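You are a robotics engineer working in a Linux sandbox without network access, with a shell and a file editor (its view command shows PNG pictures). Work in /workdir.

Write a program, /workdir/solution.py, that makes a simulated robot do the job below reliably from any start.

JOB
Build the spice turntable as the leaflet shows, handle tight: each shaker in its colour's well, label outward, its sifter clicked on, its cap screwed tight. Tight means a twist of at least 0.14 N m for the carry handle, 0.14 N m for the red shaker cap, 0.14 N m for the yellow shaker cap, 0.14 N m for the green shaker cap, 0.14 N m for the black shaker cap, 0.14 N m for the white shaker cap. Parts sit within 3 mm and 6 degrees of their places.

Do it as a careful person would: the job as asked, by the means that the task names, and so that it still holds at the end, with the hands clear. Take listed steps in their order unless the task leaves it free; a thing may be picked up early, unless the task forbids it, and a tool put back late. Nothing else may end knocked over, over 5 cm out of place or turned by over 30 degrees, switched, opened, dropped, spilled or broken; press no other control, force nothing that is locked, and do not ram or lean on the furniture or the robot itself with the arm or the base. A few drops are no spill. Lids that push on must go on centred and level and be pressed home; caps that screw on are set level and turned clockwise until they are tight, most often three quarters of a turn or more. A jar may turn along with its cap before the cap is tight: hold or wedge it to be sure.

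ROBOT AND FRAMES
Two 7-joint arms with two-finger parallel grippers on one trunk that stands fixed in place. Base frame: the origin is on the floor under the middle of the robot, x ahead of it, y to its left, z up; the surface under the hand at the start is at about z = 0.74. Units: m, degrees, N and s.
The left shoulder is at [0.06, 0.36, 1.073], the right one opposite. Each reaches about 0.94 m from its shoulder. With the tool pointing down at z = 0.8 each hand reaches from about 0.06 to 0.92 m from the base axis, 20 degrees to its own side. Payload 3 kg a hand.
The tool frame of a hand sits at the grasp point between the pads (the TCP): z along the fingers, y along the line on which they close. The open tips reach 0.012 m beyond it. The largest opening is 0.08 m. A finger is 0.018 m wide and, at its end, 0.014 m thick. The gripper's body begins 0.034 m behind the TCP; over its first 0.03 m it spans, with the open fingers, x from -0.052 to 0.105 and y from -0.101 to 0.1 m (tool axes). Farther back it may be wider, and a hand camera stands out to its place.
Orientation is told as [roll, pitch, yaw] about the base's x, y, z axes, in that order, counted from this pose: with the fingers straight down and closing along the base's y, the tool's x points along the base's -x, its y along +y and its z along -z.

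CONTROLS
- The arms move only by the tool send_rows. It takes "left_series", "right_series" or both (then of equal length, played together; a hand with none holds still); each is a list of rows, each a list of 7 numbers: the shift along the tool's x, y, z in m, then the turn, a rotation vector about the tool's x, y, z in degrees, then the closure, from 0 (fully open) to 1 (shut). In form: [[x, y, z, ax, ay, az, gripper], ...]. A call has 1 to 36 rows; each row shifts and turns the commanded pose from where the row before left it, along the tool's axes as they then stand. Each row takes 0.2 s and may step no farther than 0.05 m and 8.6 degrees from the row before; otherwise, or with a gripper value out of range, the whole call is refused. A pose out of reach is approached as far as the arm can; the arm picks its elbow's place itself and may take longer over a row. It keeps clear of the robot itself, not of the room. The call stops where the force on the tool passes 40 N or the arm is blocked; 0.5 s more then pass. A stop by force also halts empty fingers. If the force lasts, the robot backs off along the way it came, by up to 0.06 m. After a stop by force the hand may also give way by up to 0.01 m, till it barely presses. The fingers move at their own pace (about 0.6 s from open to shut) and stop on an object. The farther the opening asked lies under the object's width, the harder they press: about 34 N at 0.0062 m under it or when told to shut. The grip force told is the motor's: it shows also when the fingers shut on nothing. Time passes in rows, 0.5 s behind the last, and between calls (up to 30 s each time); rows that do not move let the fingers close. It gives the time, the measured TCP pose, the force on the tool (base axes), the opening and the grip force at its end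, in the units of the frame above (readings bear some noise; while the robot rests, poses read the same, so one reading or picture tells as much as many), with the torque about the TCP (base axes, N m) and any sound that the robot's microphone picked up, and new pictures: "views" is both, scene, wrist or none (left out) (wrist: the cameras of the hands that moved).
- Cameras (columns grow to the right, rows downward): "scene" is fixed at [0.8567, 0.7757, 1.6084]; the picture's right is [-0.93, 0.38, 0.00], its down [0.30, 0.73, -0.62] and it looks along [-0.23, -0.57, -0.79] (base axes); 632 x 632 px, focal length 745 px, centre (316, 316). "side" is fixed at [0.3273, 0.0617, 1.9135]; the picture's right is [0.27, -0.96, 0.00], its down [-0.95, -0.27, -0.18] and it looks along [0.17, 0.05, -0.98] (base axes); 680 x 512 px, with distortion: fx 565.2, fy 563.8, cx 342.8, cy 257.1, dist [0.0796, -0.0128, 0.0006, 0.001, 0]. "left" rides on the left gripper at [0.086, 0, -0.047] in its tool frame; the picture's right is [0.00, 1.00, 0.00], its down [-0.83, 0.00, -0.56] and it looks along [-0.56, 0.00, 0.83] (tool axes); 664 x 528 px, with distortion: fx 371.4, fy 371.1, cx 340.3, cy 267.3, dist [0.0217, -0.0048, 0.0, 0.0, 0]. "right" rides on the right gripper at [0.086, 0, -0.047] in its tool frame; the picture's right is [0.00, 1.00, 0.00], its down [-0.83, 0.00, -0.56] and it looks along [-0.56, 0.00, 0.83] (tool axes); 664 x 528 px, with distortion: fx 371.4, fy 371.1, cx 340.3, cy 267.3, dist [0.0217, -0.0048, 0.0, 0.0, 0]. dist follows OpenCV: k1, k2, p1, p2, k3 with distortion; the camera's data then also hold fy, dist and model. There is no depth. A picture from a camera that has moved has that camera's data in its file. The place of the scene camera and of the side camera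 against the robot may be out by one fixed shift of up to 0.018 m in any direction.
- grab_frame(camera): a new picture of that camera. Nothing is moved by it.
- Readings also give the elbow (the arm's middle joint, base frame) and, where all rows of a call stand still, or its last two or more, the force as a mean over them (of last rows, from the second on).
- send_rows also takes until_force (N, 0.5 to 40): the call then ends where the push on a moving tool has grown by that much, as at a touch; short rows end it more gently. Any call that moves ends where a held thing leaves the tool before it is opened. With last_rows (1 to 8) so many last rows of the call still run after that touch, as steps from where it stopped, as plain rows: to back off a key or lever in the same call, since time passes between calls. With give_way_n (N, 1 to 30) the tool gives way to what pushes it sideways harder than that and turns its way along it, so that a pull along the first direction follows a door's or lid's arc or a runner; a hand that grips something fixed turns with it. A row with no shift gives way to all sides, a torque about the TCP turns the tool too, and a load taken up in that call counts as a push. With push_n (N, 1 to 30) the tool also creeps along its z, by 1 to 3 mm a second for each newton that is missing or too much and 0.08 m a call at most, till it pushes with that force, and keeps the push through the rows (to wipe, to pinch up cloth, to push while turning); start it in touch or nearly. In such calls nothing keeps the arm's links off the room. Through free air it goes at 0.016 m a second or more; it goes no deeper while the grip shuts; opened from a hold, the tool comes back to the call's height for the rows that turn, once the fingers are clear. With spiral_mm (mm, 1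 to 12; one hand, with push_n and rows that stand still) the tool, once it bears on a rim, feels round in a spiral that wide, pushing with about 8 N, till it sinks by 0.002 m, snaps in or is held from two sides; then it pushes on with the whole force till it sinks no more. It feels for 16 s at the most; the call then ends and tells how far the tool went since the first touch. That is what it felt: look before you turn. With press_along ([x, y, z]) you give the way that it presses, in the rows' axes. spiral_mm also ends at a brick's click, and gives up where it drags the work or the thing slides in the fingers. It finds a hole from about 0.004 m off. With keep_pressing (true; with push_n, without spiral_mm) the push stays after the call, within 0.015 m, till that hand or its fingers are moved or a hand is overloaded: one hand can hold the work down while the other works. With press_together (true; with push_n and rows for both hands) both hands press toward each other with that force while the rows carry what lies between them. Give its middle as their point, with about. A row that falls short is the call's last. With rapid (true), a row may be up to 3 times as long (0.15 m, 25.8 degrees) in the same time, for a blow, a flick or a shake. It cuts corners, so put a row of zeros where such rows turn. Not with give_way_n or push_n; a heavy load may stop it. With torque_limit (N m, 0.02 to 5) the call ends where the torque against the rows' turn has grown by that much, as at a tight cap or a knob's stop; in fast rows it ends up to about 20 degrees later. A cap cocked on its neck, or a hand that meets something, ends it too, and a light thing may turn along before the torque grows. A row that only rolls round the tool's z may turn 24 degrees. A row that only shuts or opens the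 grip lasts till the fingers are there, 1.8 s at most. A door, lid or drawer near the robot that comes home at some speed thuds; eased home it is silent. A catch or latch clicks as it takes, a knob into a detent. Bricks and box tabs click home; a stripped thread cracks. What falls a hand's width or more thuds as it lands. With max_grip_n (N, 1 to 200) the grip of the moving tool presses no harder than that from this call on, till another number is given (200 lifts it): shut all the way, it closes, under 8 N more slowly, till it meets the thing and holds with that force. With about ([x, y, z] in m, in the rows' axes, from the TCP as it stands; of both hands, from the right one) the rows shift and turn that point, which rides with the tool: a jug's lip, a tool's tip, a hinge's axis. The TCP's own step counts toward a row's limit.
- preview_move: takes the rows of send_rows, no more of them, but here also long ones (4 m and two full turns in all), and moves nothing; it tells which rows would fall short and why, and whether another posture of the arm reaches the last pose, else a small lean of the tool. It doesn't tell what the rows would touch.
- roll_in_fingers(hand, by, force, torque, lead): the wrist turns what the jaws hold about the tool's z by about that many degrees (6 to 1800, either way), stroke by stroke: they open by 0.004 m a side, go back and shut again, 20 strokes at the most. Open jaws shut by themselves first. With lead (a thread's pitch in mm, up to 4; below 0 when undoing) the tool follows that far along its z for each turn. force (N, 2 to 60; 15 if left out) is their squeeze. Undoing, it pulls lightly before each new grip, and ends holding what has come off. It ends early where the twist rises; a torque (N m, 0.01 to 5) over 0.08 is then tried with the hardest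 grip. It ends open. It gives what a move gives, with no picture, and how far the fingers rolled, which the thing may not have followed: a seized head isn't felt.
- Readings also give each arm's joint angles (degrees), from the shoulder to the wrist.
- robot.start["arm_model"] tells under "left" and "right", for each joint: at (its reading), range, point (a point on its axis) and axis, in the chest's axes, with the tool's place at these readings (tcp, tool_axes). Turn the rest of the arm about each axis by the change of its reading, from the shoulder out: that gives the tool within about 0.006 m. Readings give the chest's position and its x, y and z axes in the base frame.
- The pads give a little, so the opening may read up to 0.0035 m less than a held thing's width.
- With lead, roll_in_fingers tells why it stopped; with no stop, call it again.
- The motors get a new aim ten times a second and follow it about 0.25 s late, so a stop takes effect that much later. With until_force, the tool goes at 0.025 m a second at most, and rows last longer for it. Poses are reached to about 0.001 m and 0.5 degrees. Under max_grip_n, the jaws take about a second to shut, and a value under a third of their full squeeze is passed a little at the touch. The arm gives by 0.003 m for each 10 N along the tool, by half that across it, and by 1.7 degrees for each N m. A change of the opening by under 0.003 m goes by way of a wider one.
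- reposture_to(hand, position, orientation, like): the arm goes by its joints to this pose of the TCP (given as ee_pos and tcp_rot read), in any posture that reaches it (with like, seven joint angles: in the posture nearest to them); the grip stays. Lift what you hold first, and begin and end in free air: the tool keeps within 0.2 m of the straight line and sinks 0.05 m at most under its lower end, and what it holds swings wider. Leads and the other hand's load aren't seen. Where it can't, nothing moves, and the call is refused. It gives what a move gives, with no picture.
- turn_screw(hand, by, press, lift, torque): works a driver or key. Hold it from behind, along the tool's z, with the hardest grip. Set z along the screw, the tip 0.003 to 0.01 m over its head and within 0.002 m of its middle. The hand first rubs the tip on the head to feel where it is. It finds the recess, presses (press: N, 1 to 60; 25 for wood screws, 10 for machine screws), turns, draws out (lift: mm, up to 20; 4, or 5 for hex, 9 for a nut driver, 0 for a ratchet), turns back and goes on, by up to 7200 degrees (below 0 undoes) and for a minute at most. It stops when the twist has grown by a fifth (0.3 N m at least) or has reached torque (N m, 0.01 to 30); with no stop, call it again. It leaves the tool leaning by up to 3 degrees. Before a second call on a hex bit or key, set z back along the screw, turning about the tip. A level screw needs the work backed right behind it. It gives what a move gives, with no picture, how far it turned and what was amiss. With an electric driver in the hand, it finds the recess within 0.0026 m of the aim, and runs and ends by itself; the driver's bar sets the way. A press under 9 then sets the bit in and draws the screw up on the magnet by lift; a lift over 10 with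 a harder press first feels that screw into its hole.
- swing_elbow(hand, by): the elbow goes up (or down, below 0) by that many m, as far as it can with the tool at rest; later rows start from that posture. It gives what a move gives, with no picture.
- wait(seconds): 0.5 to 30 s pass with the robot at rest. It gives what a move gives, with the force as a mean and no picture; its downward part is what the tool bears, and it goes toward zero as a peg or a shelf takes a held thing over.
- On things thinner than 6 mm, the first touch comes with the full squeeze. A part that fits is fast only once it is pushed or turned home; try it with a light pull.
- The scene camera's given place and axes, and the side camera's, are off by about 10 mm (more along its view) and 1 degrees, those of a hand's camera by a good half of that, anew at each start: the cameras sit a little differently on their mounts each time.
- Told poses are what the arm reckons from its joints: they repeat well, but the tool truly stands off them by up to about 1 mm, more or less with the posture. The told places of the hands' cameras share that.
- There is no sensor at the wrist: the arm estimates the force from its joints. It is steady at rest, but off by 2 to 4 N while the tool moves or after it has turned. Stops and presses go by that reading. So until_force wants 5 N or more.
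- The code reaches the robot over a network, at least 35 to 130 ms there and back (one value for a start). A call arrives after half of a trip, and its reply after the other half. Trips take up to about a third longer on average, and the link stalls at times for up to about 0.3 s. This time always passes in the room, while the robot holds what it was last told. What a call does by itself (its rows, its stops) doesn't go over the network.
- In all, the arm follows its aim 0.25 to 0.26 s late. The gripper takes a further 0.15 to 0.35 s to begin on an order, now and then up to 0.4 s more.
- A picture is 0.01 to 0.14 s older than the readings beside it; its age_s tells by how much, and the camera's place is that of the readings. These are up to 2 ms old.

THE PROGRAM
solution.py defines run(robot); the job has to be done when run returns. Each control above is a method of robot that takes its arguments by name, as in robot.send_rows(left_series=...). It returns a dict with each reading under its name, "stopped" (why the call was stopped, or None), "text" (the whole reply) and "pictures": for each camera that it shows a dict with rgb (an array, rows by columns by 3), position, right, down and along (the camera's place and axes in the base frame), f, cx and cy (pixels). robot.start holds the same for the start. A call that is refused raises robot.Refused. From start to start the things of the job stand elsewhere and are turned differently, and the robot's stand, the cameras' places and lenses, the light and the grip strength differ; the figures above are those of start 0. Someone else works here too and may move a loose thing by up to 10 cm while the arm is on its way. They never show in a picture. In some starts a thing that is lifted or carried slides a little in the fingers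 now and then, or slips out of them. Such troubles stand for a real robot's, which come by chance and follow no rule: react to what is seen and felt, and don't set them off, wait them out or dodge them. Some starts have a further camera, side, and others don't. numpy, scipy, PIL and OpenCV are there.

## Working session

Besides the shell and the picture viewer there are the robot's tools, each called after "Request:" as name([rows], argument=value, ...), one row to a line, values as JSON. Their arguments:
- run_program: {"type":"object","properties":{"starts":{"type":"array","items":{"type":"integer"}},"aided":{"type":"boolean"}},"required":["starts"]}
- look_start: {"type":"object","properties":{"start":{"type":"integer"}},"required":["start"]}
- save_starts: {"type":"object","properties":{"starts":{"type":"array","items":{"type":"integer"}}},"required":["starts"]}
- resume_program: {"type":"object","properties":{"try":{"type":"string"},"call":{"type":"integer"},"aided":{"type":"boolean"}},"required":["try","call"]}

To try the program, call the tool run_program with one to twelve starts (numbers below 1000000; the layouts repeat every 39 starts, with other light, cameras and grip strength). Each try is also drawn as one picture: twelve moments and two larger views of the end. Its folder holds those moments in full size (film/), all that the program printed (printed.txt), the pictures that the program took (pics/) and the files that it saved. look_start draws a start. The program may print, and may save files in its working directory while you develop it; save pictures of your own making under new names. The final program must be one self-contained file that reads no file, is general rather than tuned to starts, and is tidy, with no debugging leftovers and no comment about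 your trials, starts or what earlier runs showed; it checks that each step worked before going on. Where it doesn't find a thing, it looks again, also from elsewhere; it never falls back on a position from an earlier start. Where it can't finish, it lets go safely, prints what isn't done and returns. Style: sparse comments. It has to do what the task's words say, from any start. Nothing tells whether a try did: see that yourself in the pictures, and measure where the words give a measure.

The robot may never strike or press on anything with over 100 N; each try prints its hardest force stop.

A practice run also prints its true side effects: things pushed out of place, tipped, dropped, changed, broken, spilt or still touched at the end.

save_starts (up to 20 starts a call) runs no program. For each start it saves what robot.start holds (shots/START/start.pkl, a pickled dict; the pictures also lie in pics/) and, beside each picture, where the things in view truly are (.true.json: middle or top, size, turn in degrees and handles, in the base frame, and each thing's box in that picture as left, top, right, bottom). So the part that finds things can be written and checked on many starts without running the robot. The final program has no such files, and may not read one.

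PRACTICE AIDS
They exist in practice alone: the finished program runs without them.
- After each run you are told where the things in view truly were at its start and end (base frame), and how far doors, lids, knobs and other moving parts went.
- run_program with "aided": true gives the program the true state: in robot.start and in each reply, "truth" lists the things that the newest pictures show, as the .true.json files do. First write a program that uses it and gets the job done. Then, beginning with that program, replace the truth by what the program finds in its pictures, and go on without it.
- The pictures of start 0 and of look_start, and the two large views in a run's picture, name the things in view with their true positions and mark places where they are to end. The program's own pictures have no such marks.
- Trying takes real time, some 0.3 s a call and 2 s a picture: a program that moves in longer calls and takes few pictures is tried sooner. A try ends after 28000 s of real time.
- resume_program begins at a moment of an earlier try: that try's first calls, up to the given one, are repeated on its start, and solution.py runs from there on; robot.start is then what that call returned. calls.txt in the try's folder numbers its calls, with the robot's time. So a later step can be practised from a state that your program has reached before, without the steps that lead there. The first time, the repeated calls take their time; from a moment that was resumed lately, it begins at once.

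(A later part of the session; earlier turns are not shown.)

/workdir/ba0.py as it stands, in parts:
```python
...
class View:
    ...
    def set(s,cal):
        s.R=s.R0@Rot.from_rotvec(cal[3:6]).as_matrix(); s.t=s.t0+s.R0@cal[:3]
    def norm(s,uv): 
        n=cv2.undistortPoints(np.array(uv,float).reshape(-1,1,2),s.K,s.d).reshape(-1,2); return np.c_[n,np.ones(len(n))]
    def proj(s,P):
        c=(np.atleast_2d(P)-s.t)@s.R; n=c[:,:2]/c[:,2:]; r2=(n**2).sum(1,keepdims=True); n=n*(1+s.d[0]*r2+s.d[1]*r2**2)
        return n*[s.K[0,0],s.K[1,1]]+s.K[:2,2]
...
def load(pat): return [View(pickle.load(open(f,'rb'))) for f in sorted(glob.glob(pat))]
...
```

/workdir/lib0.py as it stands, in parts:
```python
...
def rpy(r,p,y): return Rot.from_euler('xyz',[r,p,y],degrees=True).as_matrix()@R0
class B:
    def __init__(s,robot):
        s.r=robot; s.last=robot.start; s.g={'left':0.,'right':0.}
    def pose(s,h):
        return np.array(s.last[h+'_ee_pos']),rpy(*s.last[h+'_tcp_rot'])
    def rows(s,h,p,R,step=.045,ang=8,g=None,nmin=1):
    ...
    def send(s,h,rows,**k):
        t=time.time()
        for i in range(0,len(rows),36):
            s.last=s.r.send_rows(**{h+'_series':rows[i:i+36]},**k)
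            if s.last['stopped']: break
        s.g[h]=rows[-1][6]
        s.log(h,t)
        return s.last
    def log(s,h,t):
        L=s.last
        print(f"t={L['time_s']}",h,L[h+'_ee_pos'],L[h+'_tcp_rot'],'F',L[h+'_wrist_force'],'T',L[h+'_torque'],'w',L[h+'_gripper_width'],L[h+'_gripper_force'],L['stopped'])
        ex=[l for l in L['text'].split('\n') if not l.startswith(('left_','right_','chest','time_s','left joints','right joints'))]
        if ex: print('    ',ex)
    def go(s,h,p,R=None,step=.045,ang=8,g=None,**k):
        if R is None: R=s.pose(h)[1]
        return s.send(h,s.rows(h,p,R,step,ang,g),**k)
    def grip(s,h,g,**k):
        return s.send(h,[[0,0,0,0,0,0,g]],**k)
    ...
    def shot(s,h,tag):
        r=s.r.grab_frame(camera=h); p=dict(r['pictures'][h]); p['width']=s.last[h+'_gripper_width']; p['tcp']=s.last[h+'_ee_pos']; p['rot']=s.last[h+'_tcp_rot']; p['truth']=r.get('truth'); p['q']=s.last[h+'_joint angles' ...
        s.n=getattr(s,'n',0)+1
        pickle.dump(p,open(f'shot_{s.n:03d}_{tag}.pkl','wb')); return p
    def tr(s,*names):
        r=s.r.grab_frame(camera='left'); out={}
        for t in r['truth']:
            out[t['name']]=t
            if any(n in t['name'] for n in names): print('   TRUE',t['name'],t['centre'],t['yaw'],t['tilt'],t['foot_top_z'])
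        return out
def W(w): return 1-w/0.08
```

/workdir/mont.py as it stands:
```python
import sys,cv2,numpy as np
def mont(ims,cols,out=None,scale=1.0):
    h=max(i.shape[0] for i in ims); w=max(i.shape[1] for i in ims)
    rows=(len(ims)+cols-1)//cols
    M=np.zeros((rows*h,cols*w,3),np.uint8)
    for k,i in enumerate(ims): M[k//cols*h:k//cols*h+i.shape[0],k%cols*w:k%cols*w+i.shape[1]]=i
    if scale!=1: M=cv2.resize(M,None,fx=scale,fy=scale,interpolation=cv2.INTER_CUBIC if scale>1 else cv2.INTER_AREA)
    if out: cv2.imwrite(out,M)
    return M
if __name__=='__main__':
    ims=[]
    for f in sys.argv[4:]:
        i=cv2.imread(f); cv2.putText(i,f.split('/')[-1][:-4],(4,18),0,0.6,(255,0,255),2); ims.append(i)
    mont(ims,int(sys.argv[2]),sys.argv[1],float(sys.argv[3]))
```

```bash
cd /workdir; cat > meas.py <<'E'
from ba0 import *
from mont import mont
from scipy.ndimage import map_coordinates
def circ(c,r,n=60):
    a=np.arange(n)*2*np.pi/n; return np.array(c)+r*np.c_[np.cos(a),np.sin(a),0*a],np.c_[-np.sin(a),np.cos(a),0*a]
def seg(a,b,n=12):
    a=np.array(a,float);b=np.array(b,float);t=(np.arange(n)+1)[:,None]/(n+1); return a+t*(b-a),np.tile((b-a)/np.linalg.norm(b-a),(n,1))
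def cat(l): return np.vstack([a for a,b in l]),np.vstack([b for a,b in l])
def sil(v,c,r,z0,z1,n=10):
    d=v.t[:2]-c[:2]; D=np.linalg.norm(d); a0=np.arctan2(d[1],d[0]); o=[]
    for s in(-1,1):
        a=a0+s*np.arccos(min(r/D,1)); p=c[:2]+r*np.array([np.cos(a),np.sin(a)]); o.append(seg([*p,z0],[*p,z1],n))
    return cat(o)
def arc(v,c,r,n=20,span=70,off=0):
    d=v.t[:2]-np.array(c[:2]); a=np.arctan2(d[1],d[0])+np.radians(off+np.linspace(-span,span,n)); return np.array(c)+r*np.c_[np.cos(a),np.sin(a),0*a],np.c_[-np.sin(a),np.cos(a),0*a]
def fit(V,model,x,ranges=(6,4,3,2,2)):
    x=np.array(x,float)
    for v in V: v.f=cv2.GaussianBlur(v.rgb.astype(np.float32),(0,0),.6)
    for rg in ranges:
        C=[]
        for v in V:
            P,T=model(x,v); u=v.proj(P); t=v.proj(P+T*1e-4)-u; t/=np.linalg.norm(t,axis=1,keepdims=True); n=t[:,::-1]*[1,-1]
            s=np.arange(-rg-.5,rg+.6,.25); pr=0
            for k in(-1,0,1):
                q=(u[:,None]+n[:,None]*s[None,:,None]+k*t[:,None]).astype(np.float32); pr=pr+cv2.remap(v.f,q[...,0],q[...,1],cv2.INTER_CUBIC)/3
            g=np.linalg.norm(pr[:,4:]-pr[:,:-4],axis=2); ss=s[2:-2]; k=(g*np.exp(-.5*(ss/rg/1.5)**2)).argmax(1)
            ok=(g.max(1)>5)&(k>0)&(k<len(ss)-1)&(u[:,1]<400)&(u.min(1)>5)&(u[:,0]<655)
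            C.append((u+n*ss[k][:,None],n,ok))
        f=lambda x:np.concatenate([((v.proj(model(x,v)[0])-u)*n).sum(1)[ok] for v,(u,n,ok) in zip(V,C)])
        r=least_squares(f,x,loss='cauchy',f_scale=rg/5,x_scale='jac'); x=r.x
    print(np.round(x*1000,2),'med',np.round(np.median(abs(r.fun)),2),len(r.fun)); return x
def draw(V,model,x,out,size=420,cols=4,dots=True):
    ims=[]
    for v in V:
        u=v.proj(model(x,v)[0]); c=(u.min(0)+u.max(0))/2; s=size/(np.ptp(u,axis=0).max()*1.25)
        im=cv2.warpAffine(v.rgb[...,::-1],np.array([[s,0,size/2-s*c[0]],[0,s,size/2-s*c[1]]]),(size,size),flags=cv2.INTER_CUBIC)
        if dots:
            for p in (u-c)*s+size/2: cv2.circle(im,(round(p[0]),round(p[1])),1,(255,255,0),-1)
        ims.append(im)
    return mont(ims,cols,out)
E
cat > m1.py <<'E'
from meas import *
np.set_printoptions(suppress=True,linewidth=200)
V=load('runs/005_start0/shot_*'); cal=np.load('cal0.npy')
for v in V: v.set(cal)
def deck(x,v):
    cx,cy,yaw,zr,R,ho,hi,zh,rh,rb,zp,rp=x; o=[]
    for k in range(5):
        a=yaw+k*2*np.pi/5; e=np.array([np.cos(a),np.sin(a),0]); f=np.array([-e[1],e[0],0]); c=np.array([cx,cy,zr])+R*e
        for h in(ho,hi):
            q=[c+h*(i*e+j*f) for i,j in((1,1),(-1,1),(-1,-1),(1,-1))]; o+=[seg(q[i],q[i-1],8) for i in range(4)]
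    return cat(o+[circ([cx,cy,zh],rh,30),circ([cx,cy,zh],rb,20),arc(v,[cx,cy,zp],rp,60,180)])
x=fit(V[:10],deck,[.668,.475,np.radians(148),.776,.061,.0245,.0225,.780,.014,.0065,.760,.09],(6,4,3,2,1.5,1.5))
A=draw([V[1],V[9]],deck,x,None,840,2)
def foot(x,v):
    cx,cy,zt,r,rp,zp,rs,zs=x; c=np.array([cx,cy])
    return cat([circ([cx,cy,zt],r),sil(v,c,rp,zt,zp),arc(v,[cx,cy,zp],rp,8),sil(v,c,rs,zp,zs,3),arc(v,[cx,cy,zs],rs,5,70,180),arc(v,[cx,cy,zt],rp,8)])
VV=[V[i] for i in(15,17,18,19,20,21,22)]
x=fit(VV,foot,[.69,.12,.766,.075,.006,.806,.003,.815],(3,2,2))
B=draw(VV[3:],lambda x,v:[a[60:] for a in foot(x,v)],x,None,420,4)
cv2.imwrite('v/a.png',np.vstack([A,B]))
E
python3 m1.py
```

```text
[ 668.28  475.09 2588.66  778.02   62.02   25.01   25.01  781.09   14.12    6.33  768.83   90.25] med 0.25 3628
[690.38 120.05 770.17  74.54   5.93 810.38   2.69 815.36] med 0.27 672
```

View /workdir/v/a.png

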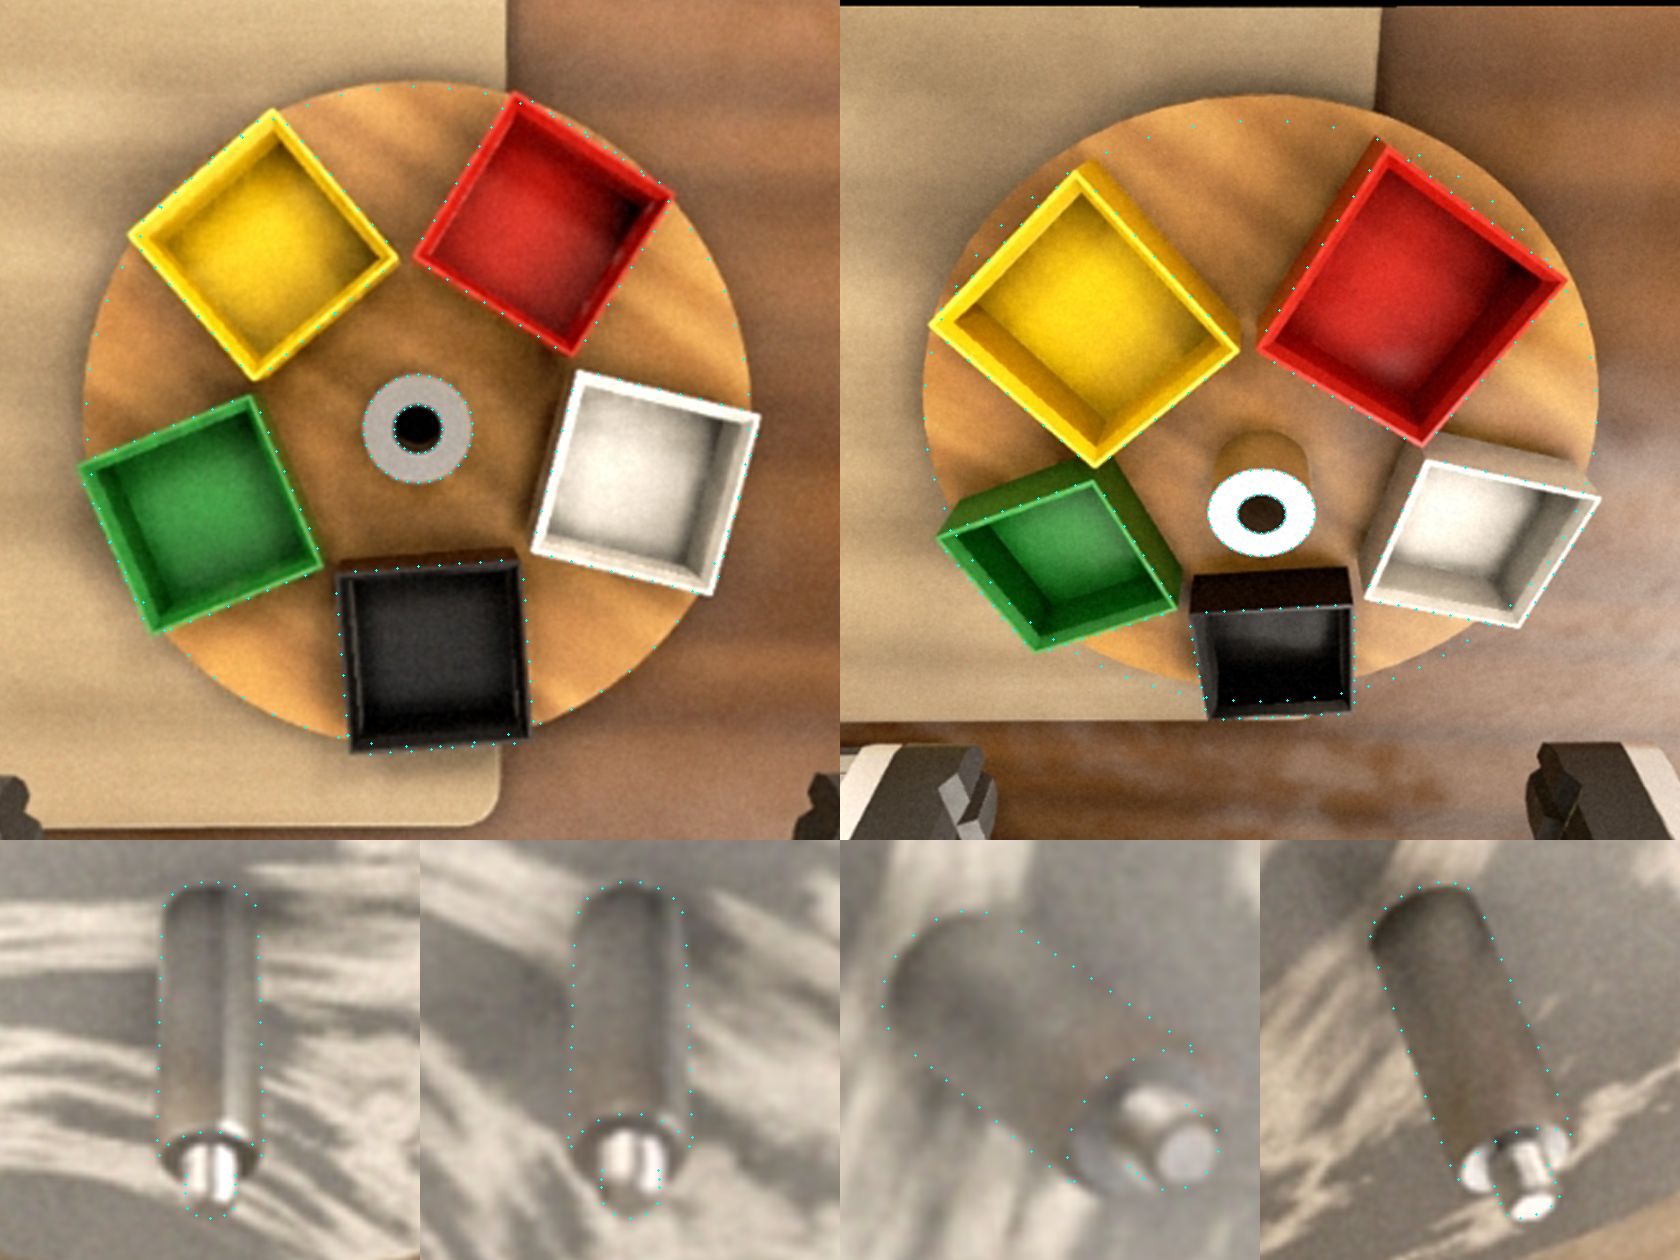

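```bash
cd /workdir; cat > m2.py <<'E'
from meas import *
np.set_printoptions(suppress=True,linewidth=200)
V=load('runs/005_start0/shot_*'); cal=np.load('cal0.npy')
for v in V: v.set(cal)
def plate(x,v): return circ([.66828,.47509,x[0]],x[1],120)
fit(V[:10],plate,[.757,.09],(2,2,2))
def inner(x,v):
    o=[]
    for k in range(5):
        a=2.58866+k*2*np.pi/5; e=np.array([np.cos(a),np.sin(a),0]); f=np.array([-e[1],e[0],0]); c=np.array([.66828,.47509,x[0]])+.062*e
        for i,j in((1,0),(-1,0),(0,1),(0,-1)):
            n=i*e+j*f; t=np.cross(n,[0,0,1]); m=c+n*x[1]
            if (v.t-m)@n>0.02: o.append(seg(m-t*x[1],m+t*x[1],8))
    return cat(o)
fit(V[:10],inner,[.778,.0225],(1.5,1.5))if 0 else 0
# handle
def tri(obs):
    A=0;b=0
    for v,uv in obs:
        d=(v.norm(uv)@v.R.T)[0]; d/=np.linalg.norm(d); M=np.eye(3)-np.outer(d,d); A=A+M;b=b+M@v.t
    return np.linalg.solve(A,b)
k=tri([(V[21],[264/.8,237/.8]),(V[22],[(798-531)/.8,248/.8]),(V[23],[(1324-1062)/.8,249/.8])]);print(k)
def handle(x,v):
    cx,cy,rc,zc,rr,rk,z0,z1,rt=x; c=np.array([cx,cy])
    return cat([arc(v,[cx,cy,zc],rc,16,130),arc(v,[cx,cy,.7525],rc,8),sil(v,c,rr,zc+.005,z0-.01),sil(v,c,rk,z0+.004,z1-.004,6),arc(v,[cx,cy,z0+.004],rk,8,50),arc(v,[cx,cy,z1],rt,8,50,180)])
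VV=[V[i] for i in(21,22,23,24,17,19)]
x=fit(VV,handle,[k[0],k[1],.012,.759,.005,.016,k[2]-.013,k[2]+.013,.013],(4,3,2,2))
A=draw(VV[:4],handle,x,None,420,4)
def shaker(x,v):
    cx,cy,a,z0,h,zs,rn,zn,rm,zm=x; c=np.array([cx,cy,0]); e=np.array([np.cos(a),np.sin(a),0]); f=np.array([-e[1],e[0],0]); Z=np.array([0,0,1.])
    q=[c+h*(i*e+j*f) for i,j in((1,1),(-1,1),(-1,-1),(1,-1))]
    o=[seg(q[i]+Z*z,q[i-1]+Z*z,6) for i in range(4) for z in(z0,zs)]+[seg(p+Z*z0,p+Z*zs,6) for p in q]
    return cat(o+[circ([cx,cy,zn],rn,20),circ([cx,cy,zm],rm,20)])
x=fit(V[31:],lambda x,v:circ(x[:3],x[3]),[.46,.032,.820,.0125],(3,2,2))
x2=fit(V[25:31],lambda x,v:circ(x[:3],x[3]),[.594,.286,.832,.0125],(3,2,2))
x3=fit(V[25:31],lambda x,v:circ(x[:3],x[3]),[.594,.286,.834,.0155],(2,2,2))
B=draw([V[i] for i in(31,32,33,34)],shaker,[*x[:2],np.radians(119),.7405,.021,.8085,.0155,.8225,x[3],x[2]],None,420,4)
C=draw([V[i] for i in(25,26,27,28)],shaker,[*x2[:2],np.radians(-28),.7525,.021,.8205,.0155,.8345,x2[3],x2[2]],None,420,4)
cv2.imwrite('v/a.png',np.vstack([A,B,C]))
E
python3 m2.py
```

```text
[757.02  90.37] med 0.81 612
[0.76147257 0.00612358 0.85237231]
[761.42   6.01  13.   760.95   6.07  16.04 839.61 863.55  14.18] med 0.24 378
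[460.32  32.14 818.07  12.09] med 0.2 338
[594.27 286.27 831.67  11.84] med 0.59 334
[594.2  286.16 835.05  14.69] med 0.4 284
```

View /workdir/v/a.png

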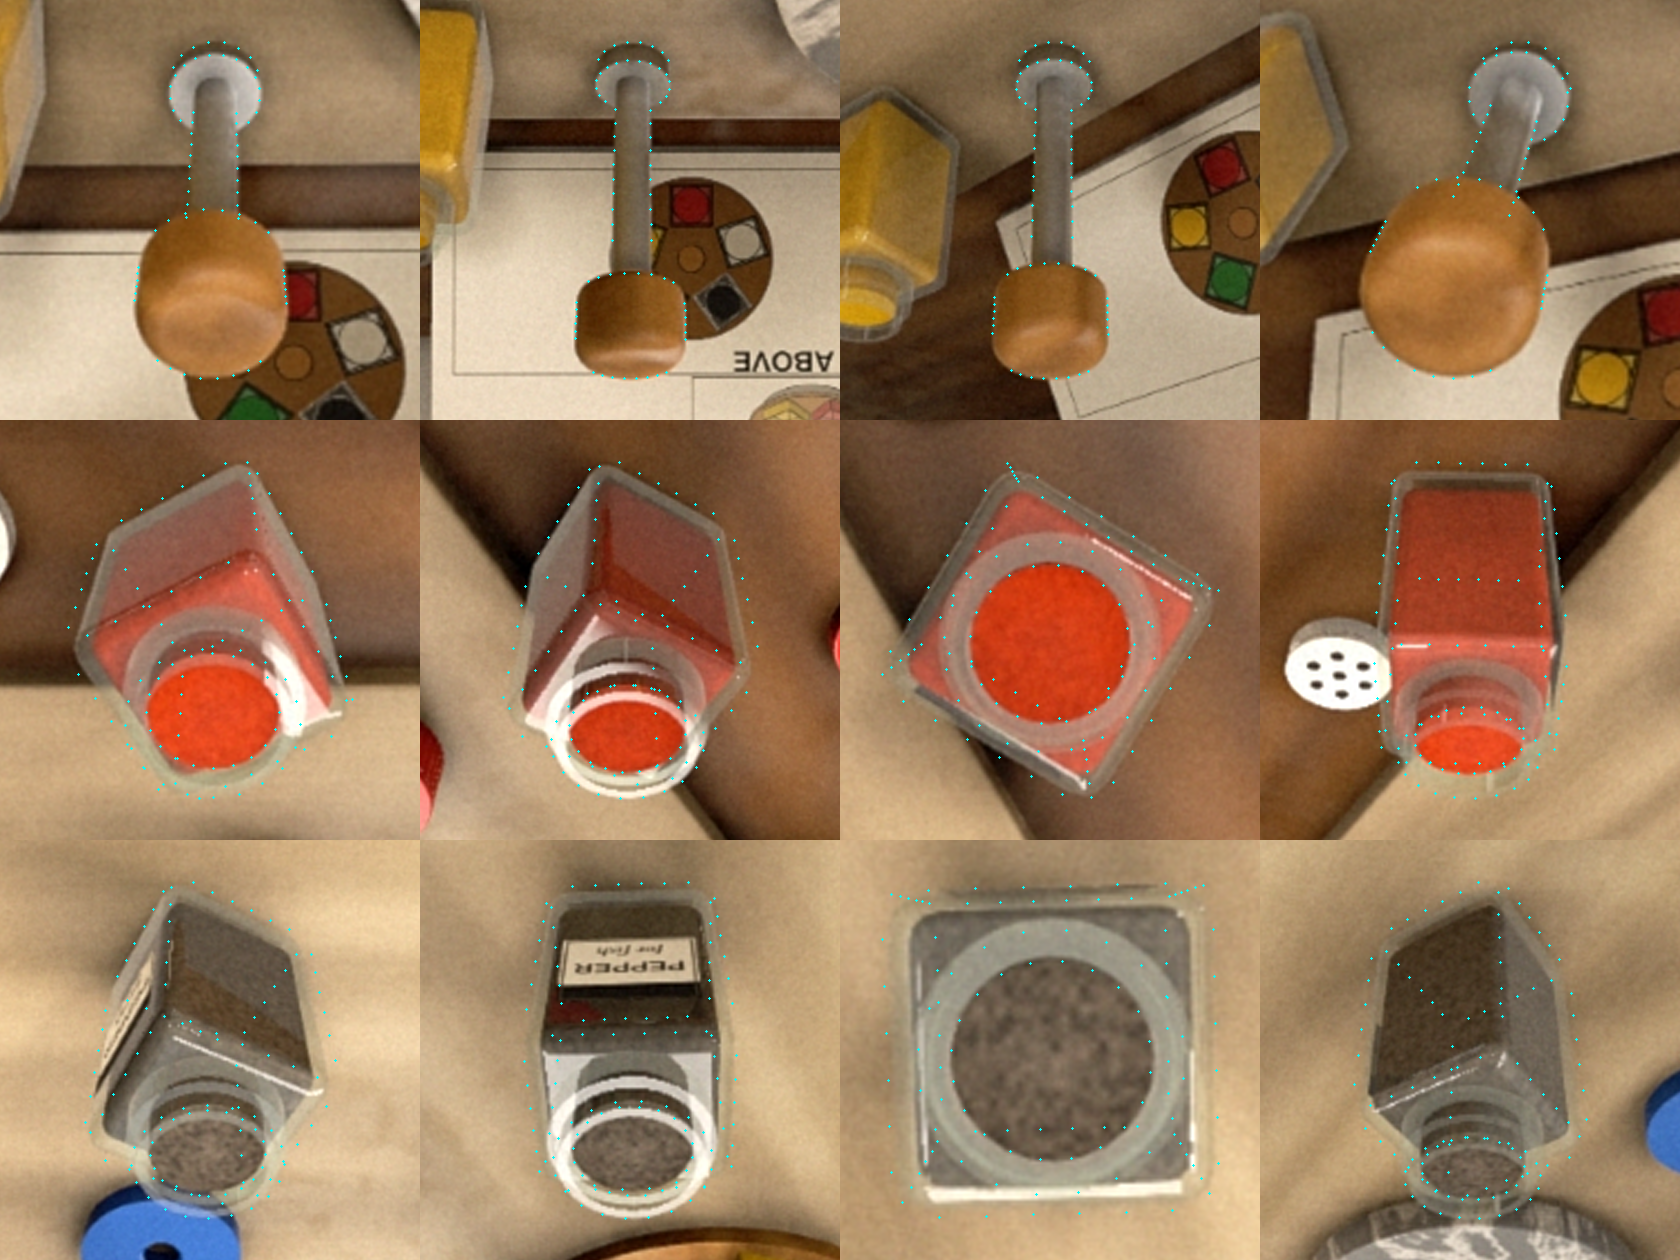

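```bash
cd /workdir; python3 - <<'E'
s=open('lib0.py').read()
s=s.replace("""s.g={'left':0.,'right':0.}
    def pose(s,h):
        return""","""s.g={h:(1. if s.last[h+'_gripper_force']>2 else max(0,1-s.last[h+'_gripper_width']/.08)) for h in('left','right')}; s.cmd={h:s.meas(h) for h in s.g}; s.quiet=False
    def pose(s,h): return s.cmd[h]
    def meas(s,h):
        return""")
s=s.replace("""        s.g[h]=rows[-1][6]
""","""        s.g[h]=rows[-1][6]
        p,R=s.cmd[h]
        for r in rows: p=p+R@np.array(r[:3]); R=R@Rot.from_rotvec(r[3:6],degrees=True).as_matrix()
        s.cmd[h]=(p,R)
        if s.last['stopped'] or 'push_n' in k or 'give_way_n' in k or 'out of reach' in s.last['text']: s.cmd[h]=s.meas(h)
""")
s=s.replace("""def W(w)""","""    def call(s,name,h,**k):
        s.last=getattr(s.r,name)(**({} if name=='wait' else {'hand':h}),**k); print('  ',name,k); s.log(h,0); s.cmd[h]=s.meas(h)
        if name=='roll_in_fingers': s.g[h]=max(0,1-s.last[h+'_gripper_width']/.08)
        return s.last
def W(w)""")
open('lib0.py','w').write(s)
E
cat lib0.py - > solution.py <<'E'
def run(robot):
    b=B(robot); h='left'
    D=rpy(0,0,60)
    b.go(h,[0.706,0.27,0.86],D)
    b.go(h,[0.706,0.27,0.767],D,step=.02)
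    b.grip(h,1,max_grip_n=20)
    b.go(h,[0.706,0.27,0.85],D)
    b.go(h,[0.69,0.12,0.85],D); 
    b.go(h,[0.69,0.12,0.77],D,until_force=6); b.tr('ring','foot')
    b.grip(h,0)
    b.go(h,[0.69,0.12,0.88],D); b.tr('ring','foot'); b.shot(h,'ringon')
    print('DECK')
    D=rpy(0,0,4)
    b.go(h,[0.668,0.475,0.88],D,g=W(.038))
    b.go(h,[0.668,0.475,0.80],D)
    b.go(h,[0.668,0.475,0.776],D,until_force=6); b.shot(h,'deckgrip')
    b.grip(h,1,max_grip_n=200)
    b.go(h,[0.668,0.475,0.88],D,step=.02); b.tr('deck'); b.shot(h,'deckheld')
    b.go(h,[0.69,0.12,0.91],D,step=.02); b.tr('deck')
    b.go(h,[0.668,0.475,0.88],D,step=.02)
    b.go(h,[0.668,0.475,0.79],D,step=.02)
    b.go(h,[0.668,0.475,0.77],D,until_force=6); b.grip(h,W(.038)); b.go(h,[0.668,0.475,0.92],D);  b.tr('deck')
    print('HANDLE away')
    b.go(h,[0.7612,0.006,0.92],D,g=0)
    b.go(h,[0.7612,0.006,0.853],D,step=.02); b.shot(h,'hgrip'); b.grip(h,1,max_grip_n=20)
    b.go(h,[0.7612,0.006,0.96],D,step=.02); b.shot(h,'hheld')
    b.go(h,[0.4,0.35,0.96],D,step=.03)
    b.go(h,[0.4,0.35,0.85],D,step=.03); b.go(h,[0.4,0.35,0.83],D,until_force=5); b.grip(h,0); b.go(h,[0.4,0.35,0.92],D); b.shot(h,'hput')
    print('DECK')
    b.go(h,[0.668,0.475,0.92],D,g=W(.038))
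    b.go(h,[0.668,0.475,0.80],D)
    b.go(h,[0.668,0.475,0.776],D,until_force=6)
    b.grip(h,1,max_grip_n=200)
    b.go(h,[0.668,0.475,0.88],D,step=.02)
    b.go(h,[0.69,0.12,0.88],D,step=.02)
    b.go(h,[0.69,0.12,0.845],D,step=.02); b.tr('deck')
    b.go(h,[0.69,0.12,0.79],D,until_force=8); b.tr('deck'); b.shot(h,'deckon')
    b.grip(h,W(.038)); b.go(h,[0.69,0.12,0.88],D);  b.tr('deck'); b.shot(h,'deckon')
E

```

```text
(no output)
```

Request:
run_program(starts=[0], aided=true)

```text
start 0: the program ran to its end; ended at 76 s after 54 calls; force stops 0; side effects: none; picture: runs/006_start0/film.png
truly, at the start (base frame, m): turntable foot middle [0.69, 0.12, 0.784], turned -90.0 degrees; bearing ring middle [0.706, 0.27, 0.756], turned 61.0 degrees; turntable deck middle [0.668, 0.475, 0.766], turned -122.0 degrees; chili shaker middle [0.46, 0.032, 0.781], turned 119.0 degrees; mustard shaker middle [0.744, -0.063, 0.793], turned -4.0 degrees; dill shaker middle [0.455, -0.239, 0.785], turned -54.0 degrees; pepper shaker middle [0.594, 0.286, 0.793], turned -28.0 degrees; garlic shaker middle [0.462, 0.207, 0.781], turned 112.0 degrees; red sifter middle [0.406, 0.095, 0.744], turned 83.0 degrees; red shaker cap middle [0.563, 0.051, 0.762], turned -168.0 degrees; yellow sifter middle [0.335, -0.006, 0.744], turned -1.0 degrees; yellow shaker cap middle [0.625, -0.275, 0.757], turned -149.0 degrees; green sifter middle [0.665, -0.013, 0.756], turned -28.0 degrees; green shaker cap middle [0.769, -0.293, 0.75], turned 42.0 degrees; black sifter middle [0.693, -0.224, 0.756], turned -90.0 degrees; black shaker cap middle [0.602, -0.179, 0.762], turned -23.0 degrees
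truly, at the end (base frame, m): turntable foot middle [0.69, 0.12, 0.784], turned -90.0 degrees; bearing ring middle [0.69, 0.119, 0.774], turned 61.0 degrees; turntable deck middle [0.69, 0.119, 0.793], turned -131.0 degrees; chili shaker middle [0.46, 0.032, 0.781], turned 119.0 degrees; mustard shaker middle [0.744, -0.063, 0.793], turned -4.0 degrees; dill shaker middle [0.455, -0.239, 0.785], turned -54.0 degrees; pepper shaker middle [0.594, 0.286, 0.793], turned -28.0 degrees; garlic shaker middle [0.462, 0.207, 0.781], turned 112.0 degrees; red sifter middle [0.406, 0.095, 0.744], turned 83.0 degrees; red shaker cap middle [0.563, 0.051, 0.762], turned -168.0 degrees; yellow sifter middle [0.335, -0.006, 0.744], turned -1.0 degrees; yellow shaker cap middle [0.625, -0.275, 0.757], turned -149.0 degrees; green sifter middle [0.665, -0.013, 0.756], turned -28.0 degrees; green shaker cap middle [0.769, -0.293, 0.75], turned 42.0 degrees; black sifter middle [0.693, -0.224, 0.756], turned -90.0 degrees; black shaker cap middle [0.602, -0.179, 0.762], turned -23.0 degrees
 -0.9, 0.7] T [0.04, -0.02, 0.09] w 0.031 17.6 None
t=52.4 left [0.3988, 0.3511, 0.8501] [0.1, 0.2, 3.8] F [0.7, 1.8, -0.4] T [-0.28, -0.04, 0.18] w 0.031 17.7 None
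t=53.8 left [0.3997, 0.3515, 0.8397] [0.0, 0.2, 3.9] F [0.5, -1.3, 0.9] T [0.26, 0.26, -0.11] w 0.031 17.9 stopped in row 1 (left hand): the force on the tool changed by as much as was asked; the commanded pose now lies on the row's line, as far along as the tool got
     ["stopped in row 1 (left hand): the force on the tool changed by as much as was asked; the commanded pose now lies on the row's line, as far along as the tool got"]
t=55.3 left [0.3996, 0.3515, 0.8397] [0.0, 0.1, 3.9] F [1.0, -1.7, 1.3] T [0.31, 0.27, -0.08] w 0.0799 0.0 None
t=56.3 left [0.3992, 0.3496, 0.9204] [0.0, -0.2, 4.0] F [0.5, -2.8, -1.0] T [0.41, 0.11, -0.1] w 0.0799 0.0 None
DECK
t=58.5 left [0.667, 0.4747, 0.9213] [0.1, 0.0, 3.8] F [-1.8, -2.9, -0.7] T [0.27, -0.02, -0.09] w 0.0382 0.2 None
t=59.7 left [0.6676, 0.475, 0.8019] [0.2, -0.2, 3.8] F [0.8, -1.5, -0.2] T [0.34, 0.17, -0.19] w 0.0382 0.1 None
t=61.3 left [0.6674, 0.4747, 0.7771] [0.2, -0.2, 3.8] F [-2.7, 0.9, 0.1] T [-0.14, -0.29, 0.2] w 0.0382 0.1 None
t=62.5 left [0.6672, 0.4749, 0.7769] [0.2, -0.2, 3.8] F [-2.7, 0.9, -0.1] T [-0.24, -0.29, 0.17] w 0.027 33.7 None
t=64.3 left [0.6668, 0.4743, 0.8808] [0.2, -0.2, 3.8] F [-2.2, 2.0, -1.1] T [-0.25, -0.32, 0.16] w 0.027 34.2 None
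t=68.6 left [0.6883, 0.1195, 0.88] [0.1, -0.2, 4.0] F [-1.0, 1.0, -2.2] T [-0.11, 0.1, 0.13] w 0.027 34.0 None
t=69.6 left [0.6887, 0.119, 0.8455] [0.1, -0.2, 4.0] F [-2.8, -0.2, -1.4] T [-0.08, -0.25, 0.09] w 0.027 34.4 None
   TRUE turntable deck [0.69, 0.119, 0.834] -131.0 0 [0.82, 0.848]
t=72.5 left [0.6889, 0.1194, 0.8038] [0.1, -0.2, 3.9] F [0.0, 2.5, -2.6] T [-0.14, -0.05, -0.04] w 0.027 34.7 stopped in row 2 (left hand): the force on the tool changed by as much as was asked; the commanded pose now lies on the row's line, as far along as the tool got
     ["stopped in row 2 (left hand): the force on the tool changed by as much as was asked; the commanded pose now lies on the row's line, as far along as the tool got"]
   TRUE turntable deck [0.69, 0.119, 0.793] -131.0 0 [0.779, 0.808]
t=74.5 left [0.6889, 0.1183, 0.8042] [0.1, -0.2, 4.0] F [0.5, 2.7, 0.8] T [-0.25, -0.02, -0.02] w 0.0378 0.1 None
t=75.5 left [0.6899, 0.1199, 0.8795] [0.1, -0.2, 3.9] F [0.9, -0.1, -0.5] T [-0.03, 0.09, 0.1] w 0.0378 0.0 None
   TRUE turntable deck [0.69, 0.119, 0.793] -131.0 0 [0.779, 0.807]
```

```bash
cd /workdir; sed -i "s/'left joints','right joints'))/'left joints','right joints','stopped in'))/; s/,L\['stopped'\])/,(L['stopped'] or '')[:90])/" lib0.py; grep -B1 TRUE runs/006_start0/printed.txt | cut -c1-150 | head -24; cat > shots.py <<'E'
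import glob,pickle,cv2,sys
from mont import mont
ims=[]
fs=sorted(glob.glob(sys.argv[1]+'/shot_*'))
if len(sys.argv)>4: fs=eval('fs['+sys.argv[4]+']')
for f in fs:
    i=pickle.load(open(f,'rb'))['rgb'][...,::-1].copy(); cv2.putText(i,f.split('/')[-1][5:-4],(4,30),0,1,(255,0,255),2); ims.append(i)
mont(ims,int(sys.argv[2]),'v/a.png',float(sys.argv[3]))
E
python3 shots.py runs/006_start0 4 0.6
```

```text
     ["stopped in row 2 (left hand): the force on the tool changed by as much as was asked; the commanded pose now lies on the row's line, as far alon
   TRUE turntable foot [0.69, 0.12, 0.784] -90.0 0 [0.752, 0.815]
   TRUE bearing ring [0.69, 0.119, 0.774] 61.0 0 [0.77, 0.779]
--
t=14.3 left [0.6897, 0.1201, 0.8799] [0.0, 0.1, 60.1] F [2.9, -0.3, -1.2] T [-0.06, 0.22, -0.01] w 0.0799 0.1 None
   TRUE turntable foot [0.69, 0.12, 0.784] -90.0 0 [0.752, 0.815]
   TRUE bearing ring [0.69, 0.119, 0.774] 61.0 0 [0.77, 0.779]
--
t=22.9 left [0.6684, 0.4752, 0.8801] [0.2, 0.1, 3.7] F [2.2, 1.8, -1.4] T [-0.18, 0.3, -0.13] w 0.0277 33.9 None
   TRUE turntable deck [0.668, 0.475, 0.869] -123.0 0 [0.854, 0.883]
t=27.4 left [0.6898, 0.1196, 0.9104] [0.1, -0.2, 3.8] F [0.5, 2.2, -0.2] T [-0.13, -0.01, -0.1] w 0.027 33.8 None
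   TRUE turntable deck [0.689, 0.119, 0.898] -131.0 0 [0.884, 0.913]
--
t=37.6 left [0.6676, 0.4749, 0.919] [0.0, -0.1, 4.0] F [0.2, 0.2, -2.4] T [-0.03, -0.05, 0.05] w 0.0378 0.1 None
   TRUE turntable deck [0.668, 0.475, 0.766] -131.0 0 [0.752, 0.78]
--
t=69.6 left [0.6887, 0.119, 0.8455] [0.1, -0.2, 4.0] F [-2.8, -0.2, -1.4] T [-0.08, -0.25, 0.09] w 0.027 34.4 None
   TRUE turntable deck [0.69, 0.119, 0.834] -131.0 0 [0.82, 0.848]
--
     ["stopped in row 2 (left hand): the force on the tool changed by as much as was asked; the commanded pose now lies on the row's line, as far alon
   TRUE turntable deck [0.69, 0.119, 0.793] -131.0 0 [0.779, 0.808]
--
t=75.5 left [0.6899, 0.1199, 0.8795] [0.1, -0.2, 3.9] F [0.9, -0.1, -0.5] T [-0.03, 0.09, 0.1] w 0.0378 0.0 None
   TRUE turntable deck [0.69, 0.119, 0.793] -131.0 0 [0.779, 0.807]
```

View /workdir/v/a.png

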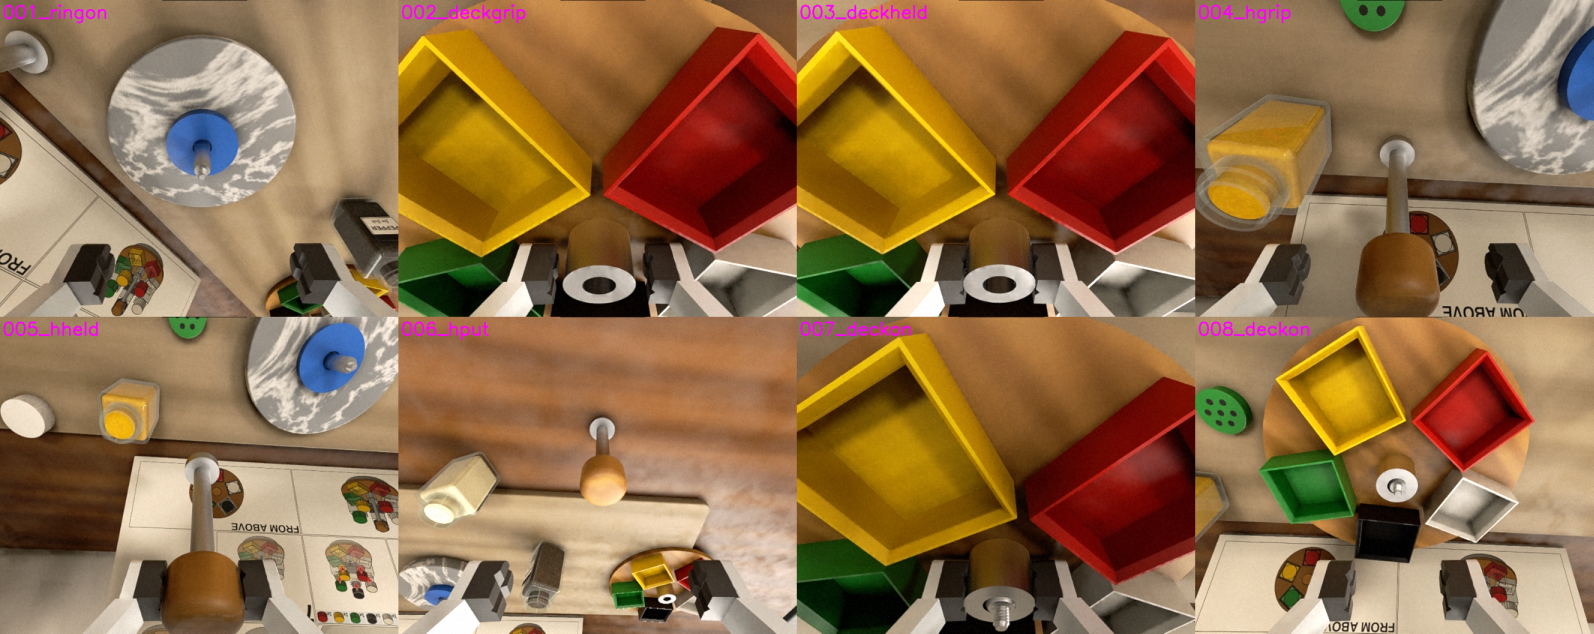

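```bash
cd /workdir; cat lib0.py - > solution.py <<'E'
def wrap(a,c=0,p=360): return (a-c+p/2)%p-p/2+c
def run(robot):
    b=B(robot); h='left'
    D=rpy(0,0,-5)
    print('SPIN')
    b.go(h,[0.69,0.12,0.804],D,step=.02); b.grip(h,1,max_grip_n=20)
    b.go(h,[0.69,0.12,0.804],rpy(0,0,25),ang=4); b.grip(h,W(.038)); b.go(h,[0.69,0.12,0.95]); T=b.tr('deck','foot','ring')
    def well(k):
        d=b.tr('deck')['turntable deck']; a=d['yaw']-90+72*k
        return np.array(d['centre'][:2])+.062*np.array([np.cos(np.radians(a)),np.sin(np.radians(a))]),a
    for name,k,xy,z,yaw,off in (('chili',0,(.46,.032),.74,119,0),('garlic',4,(.462,.207),.74,112,0.0015),('pepper',3,(.594,.286),.752,-28,0)):
        print('SHAKER',name)
        b.go(h,[0.69,0.12,0.98]); w,a=well(k); d=wrap(a-(yaw-90))
        y0=wrap(yaw,-40-d/2,90)
        b.go(h,[*xy,0.98],rpy(0,0,y0),g=0); b.go(h,[*xy,z+.1]); b.go(h,[*xy,z+.056],step=.02); b.grip(h,1,max_grip_n=25)
        b.go(h,[*xy,0.95],step=.03); b.shot(h,name); b.go(h,[*w,0.95],rpy(0,0,y0+d),step=.03); b.go(h,[*(w+off),0.868],step=.03);b.tr(name); b.shot(h,name)
        b.go(h,[*(w+off),0.83],until_force=6); b.tr(name,'deck'); b.grip(h,W(.052)); b.go(h,[*w,0.93]); T=b.tr(name,'deck')
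    print('SIFTER')
    b.go(h,[0.69,0.12,0.98]); w=b.tr('chili')['chili shaker']['centre'][:2]
    D=rpy(0,0,0); xy=(.406,.095)
    b.go(h,[*xy,0.95],D,g=W(.055)); b.go(h,[*xy,.77]); b.go(h,[*xy,.753],step=.02); b.grip(h,1,max_grip_n=20); b.go(h,[*xy,.93]); b.tr('red sif')
    b.go(h,[*w,.93]); b.go(h,[*w,.895]); b.shot(h,'sif');b.tr('red sif'); b.go(h,[*w,.86],until_force=5); b.shot(h,'sif'); b.tr('red sif','chili','deck')
    for f in (6,10,15,20,28):
        b.send(h,[[0]*6+[1]]*5,push_n=f,max_grip_n=200); b.tr('red sif','chili','deck')
    b.shot(h,'sif');b.grip(h,W(.05)); b.go(h,[*w,.92]); b.shot(h,'sif'); b.tr('red sif','chili','deck')
    print('CAP'); xy=(.563,.051); D=rpy(0,0,20)
    b.go(h,[*xy,0.92],D,g=W(.06)); b.go(h,[*xy,.85]); b.go(h,[*xy,.768],until_force=6); b.grip(h,1,max_grip_n=20); b.go(h,[*xy,.93]); b.tr('red sh')
    b.go(h,[*w,.93]); w=b.tr('chili')['chili shaker']['centre'][:2]; b.go(h,[*w,.90]); b.shot(h,'cap');b.tr('red sh'); b.go(h,[*w,.86],until_force=5); b.shot(h,'cap'); b.tr('red s','chili','deck')
E

```

```text
(no output)
```

Request:
resume_program(try="006_start0", call=54, aided=true)

```text
start 0: the program ran to its end; ended at 192 s after 101 calls; force stops 0; side effects: shaker chili cap is still touched; picture: runs/007_start0/film.png
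truly, at the start (base frame, m): turntable foot middle [0.69, 0.12, 0.784], turned -90.0 degrees; bearing ring middle [0.706, 0.27, 0.756], turned 61.0 degrees; turntable deck middle [0.668, 0.475, 0.766], turned -122.0 degrees; chili shaker middle [0.46, 0.032, 0.781], turned 119.0 degrees; mustard shaker middle [0.744, -0.063, 0.793], turned -4.0 degrees; dill shaker middle [0.455, -0.239, 0.785], turned -54.0 degrees; pepper shaker middle [0.594, 0.286, 0.793], turned -28.0 degrees; garlic shaker middle [0.462, 0.207, 0.781], turned 112.0 degrees; red sifter middle [0.406, 0.095, 0.744], turned 83.0 degrees; red shaker cap middle [0.563, 0.051, 0.762], turned -168.0 degrees; yellow sifter middle [0.335, -0.006, 0.744], turned -1.0 degrees; yellow shaker cap middle [0.625, -0.275, 0.757], turned -149.0 degrees; green sifter middle [0.665, -0.013, 0.756], turned -28.0 degrees; green shaker cap middle [0.769, -0.293, 0.75], turned 42.0 degrees; black sifter middle [0.693, -0.224, 0.756], turned -90.0 degrees; black shaker cap middle [0.602, -0.179, 0.762], turned -23.0 degrees
truly, at the end (base frame, m): turntable foot middle [0.69, 0.12, 0.784], turned -90.0 degrees; bearing ring middle [0.69, 0.119, 0.774], turned 61.0 degrees; turntable deck middle [0.691, 0.12, 0.793], turned -110.0 degrees; chili shaker middle [0.633, 0.141, 0.827], turned -110.0 degrees; mustard shaker middle [0.744, -0.063, 0.793], turned -4.0 degrees; dill shaker middle [0.455, -0.238, 0.785], turned -54.0 degrees; pepper shaker middle [0.75, 0.137, 0.827], turned 106.0 degrees; garlic shaker middle [0.693, 0.182, 0.827], turned 178.0 degrees; red sifter middle [0.633, 0.142, 0.866], turned 83.0 degrees; red shaker cap middle [0.635, 0.143, 0.881], turned -169.0 degrees; yellow sifter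 middle [0.335, -0.006, 0.744], turned -1.0 degrees; yellow shaker cap middle [0.625, -0.275, 0.757], turned -149.0 degrees; green sifter middle [0.665, -0.013, 0.756], turned -28.0 degrees; green shaker cap middle [0.769, -0.293, 0.75], turned 42.0 degrees; black sifter middle [0.693, -0.224, 0.756], turned -90.0 degrees; black shaker cap middle [0.602, -0.179, 0.762], turned -23.0 degrees
[-0.04, 0.19, -0.06] w 0.0328 32.6 
   TRUE turntable deck [0.69, 0.12, 0.794] -109.0 3 [0.775, 0.813]
   TRUE chili shaker [0.632, 0.14, 0.826] -110.0 0 [0.785, 0.867]
   TRUE red sifter [0.632, 0.141, 0.865] 83.0 0 [0.861, 0.87]
t=174.5 left [0.6318, 0.1402, 0.8733] [-0.1, -0.5, 0.6] F [-8.1, 4.2, 28.1] T [-0.04, 0.14, -0.08] w 0.0328 32.6 
   TRUE turntable deck [0.69, 0.12, 0.794] -109.0 3 [0.775, 0.813]
   TRUE chili shaker [0.632, 0.14, 0.826] -110.0 0 [0.785, 0.867]
   TRUE red sifter [0.632, 0.14, 0.865] 83.0 0 [0.861, 0.87]
t=177.1 left [0.6323, 0.1402, 0.8746] [-0.1, -0.6, 0.6] F [-1.4, 0.9, -0.9] T [-0.11, -0.13, -0.14] w 0.0497 0.0 
t=178.2 left [0.63, 0.1423, 0.9054] [0.1, -0.1, 0.1] F [3.4, 2.6, -0.1] T [-0.34, 0.4, -0.12] w 0.0497 0.2 
   TRUE turntable deck [0.691, 0.12, 0.793] -110.0 0 [0.779, 0.807]
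   TRUE chili shaker [0.633, 0.142, 0.827] -110.0 0 [0.786, 0.868]
   TRUE red sifter [0.633, 0.142, 0.867] 82.0 0 [0.862, 0.871]
CAP
t=179.7 left [0.5614, 0.0532, 0.9056] [0.6, 0.4, 19.8] F [0.0, 0.6, -1.9] T [-0.18, -0.1, -0.09] w 0.0598 0.1 
t=180.8 left [0.5604, 0.0523, 0.8359] [0.4, 0.4, 19.6] F [-1.1, 0.7, -1.7] T [-0.27, -0.07, -0.14] w 0.0598 0.0 
t=184.7 left [0.5603, 0.0525, 0.7647] [0.3, 0.3, 19.5] F [1.9, -0.7, 1.0] T [0.03, 0.15, 0.05] w 0.0598 0.0 stopped in row 2 (left hand): the force on the tool changed by as much as was asked; the c
t=186.3 left [0.5603, 0.0524, 0.7647] [0.3, 0.4, 19.5] F [1.8, 0.3, 0.6] T [-0.06, 0.13, 0.04] w 0.0414 17.9 
t=187.8 left [0.5632, 0.0509, 0.9299] [0.4, 0.4, 19.5] F [2.7, 0.4, -0.8] T [0.01, 0.28, 0.07] w 0.0414 18.1 
   TRUE red shaker cap [0.566, 0.052, 0.927] -169.0 0 [0.917, 0.937]
t=189.2 left [0.6309, 0.1413, 0.9299] [0.3, 0.4, 19.6] F [0.7, 0.4, 1.4] T [0.05, -0.08, -0.11] w 0.0414 18.6 
   TRUE chili shaker [0.633, 0.142, 0.827] -110.0 0 [0.786, 0.868]
t=190.1 left [0.633, 0.1424, 0.8997] [0.3, 0.3, 19.5] F [0.4, -0.8, 1.4] T [0.22, 0.03, -0.05] w 0.0414 18.3 
   TRUE red shaker cap [0.635, 0.143, 0.897] -169.0 0 [0.887, 0.907]
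t=192.1 left [0.6329, 0.1422, 0.8836] [0.3, 0.4, 19.5] F [-0.7, 0.0, 0.9] T [-0.01, 0.07, 0.08] w 0.0414 18.2 stopped in row 1 (left hand): the force on the tool changed by as much as was asked; the c
   TRUE turntable deck [0.691, 0.12, 0.793] -110.0 0 [0.779, 0.807]
   TRUE chili shaker [0.633, 0.141, 0.827] -110.0 0 [0.786, 0.868]
   TRUE red sifter [0.633, 0.142, 0.866] 83.0 0 [0.862, 0.871]
   TRUE red shaker cap [0.635, 0.143, 0.881] -169.0 0 [0.871, 0.891]
```

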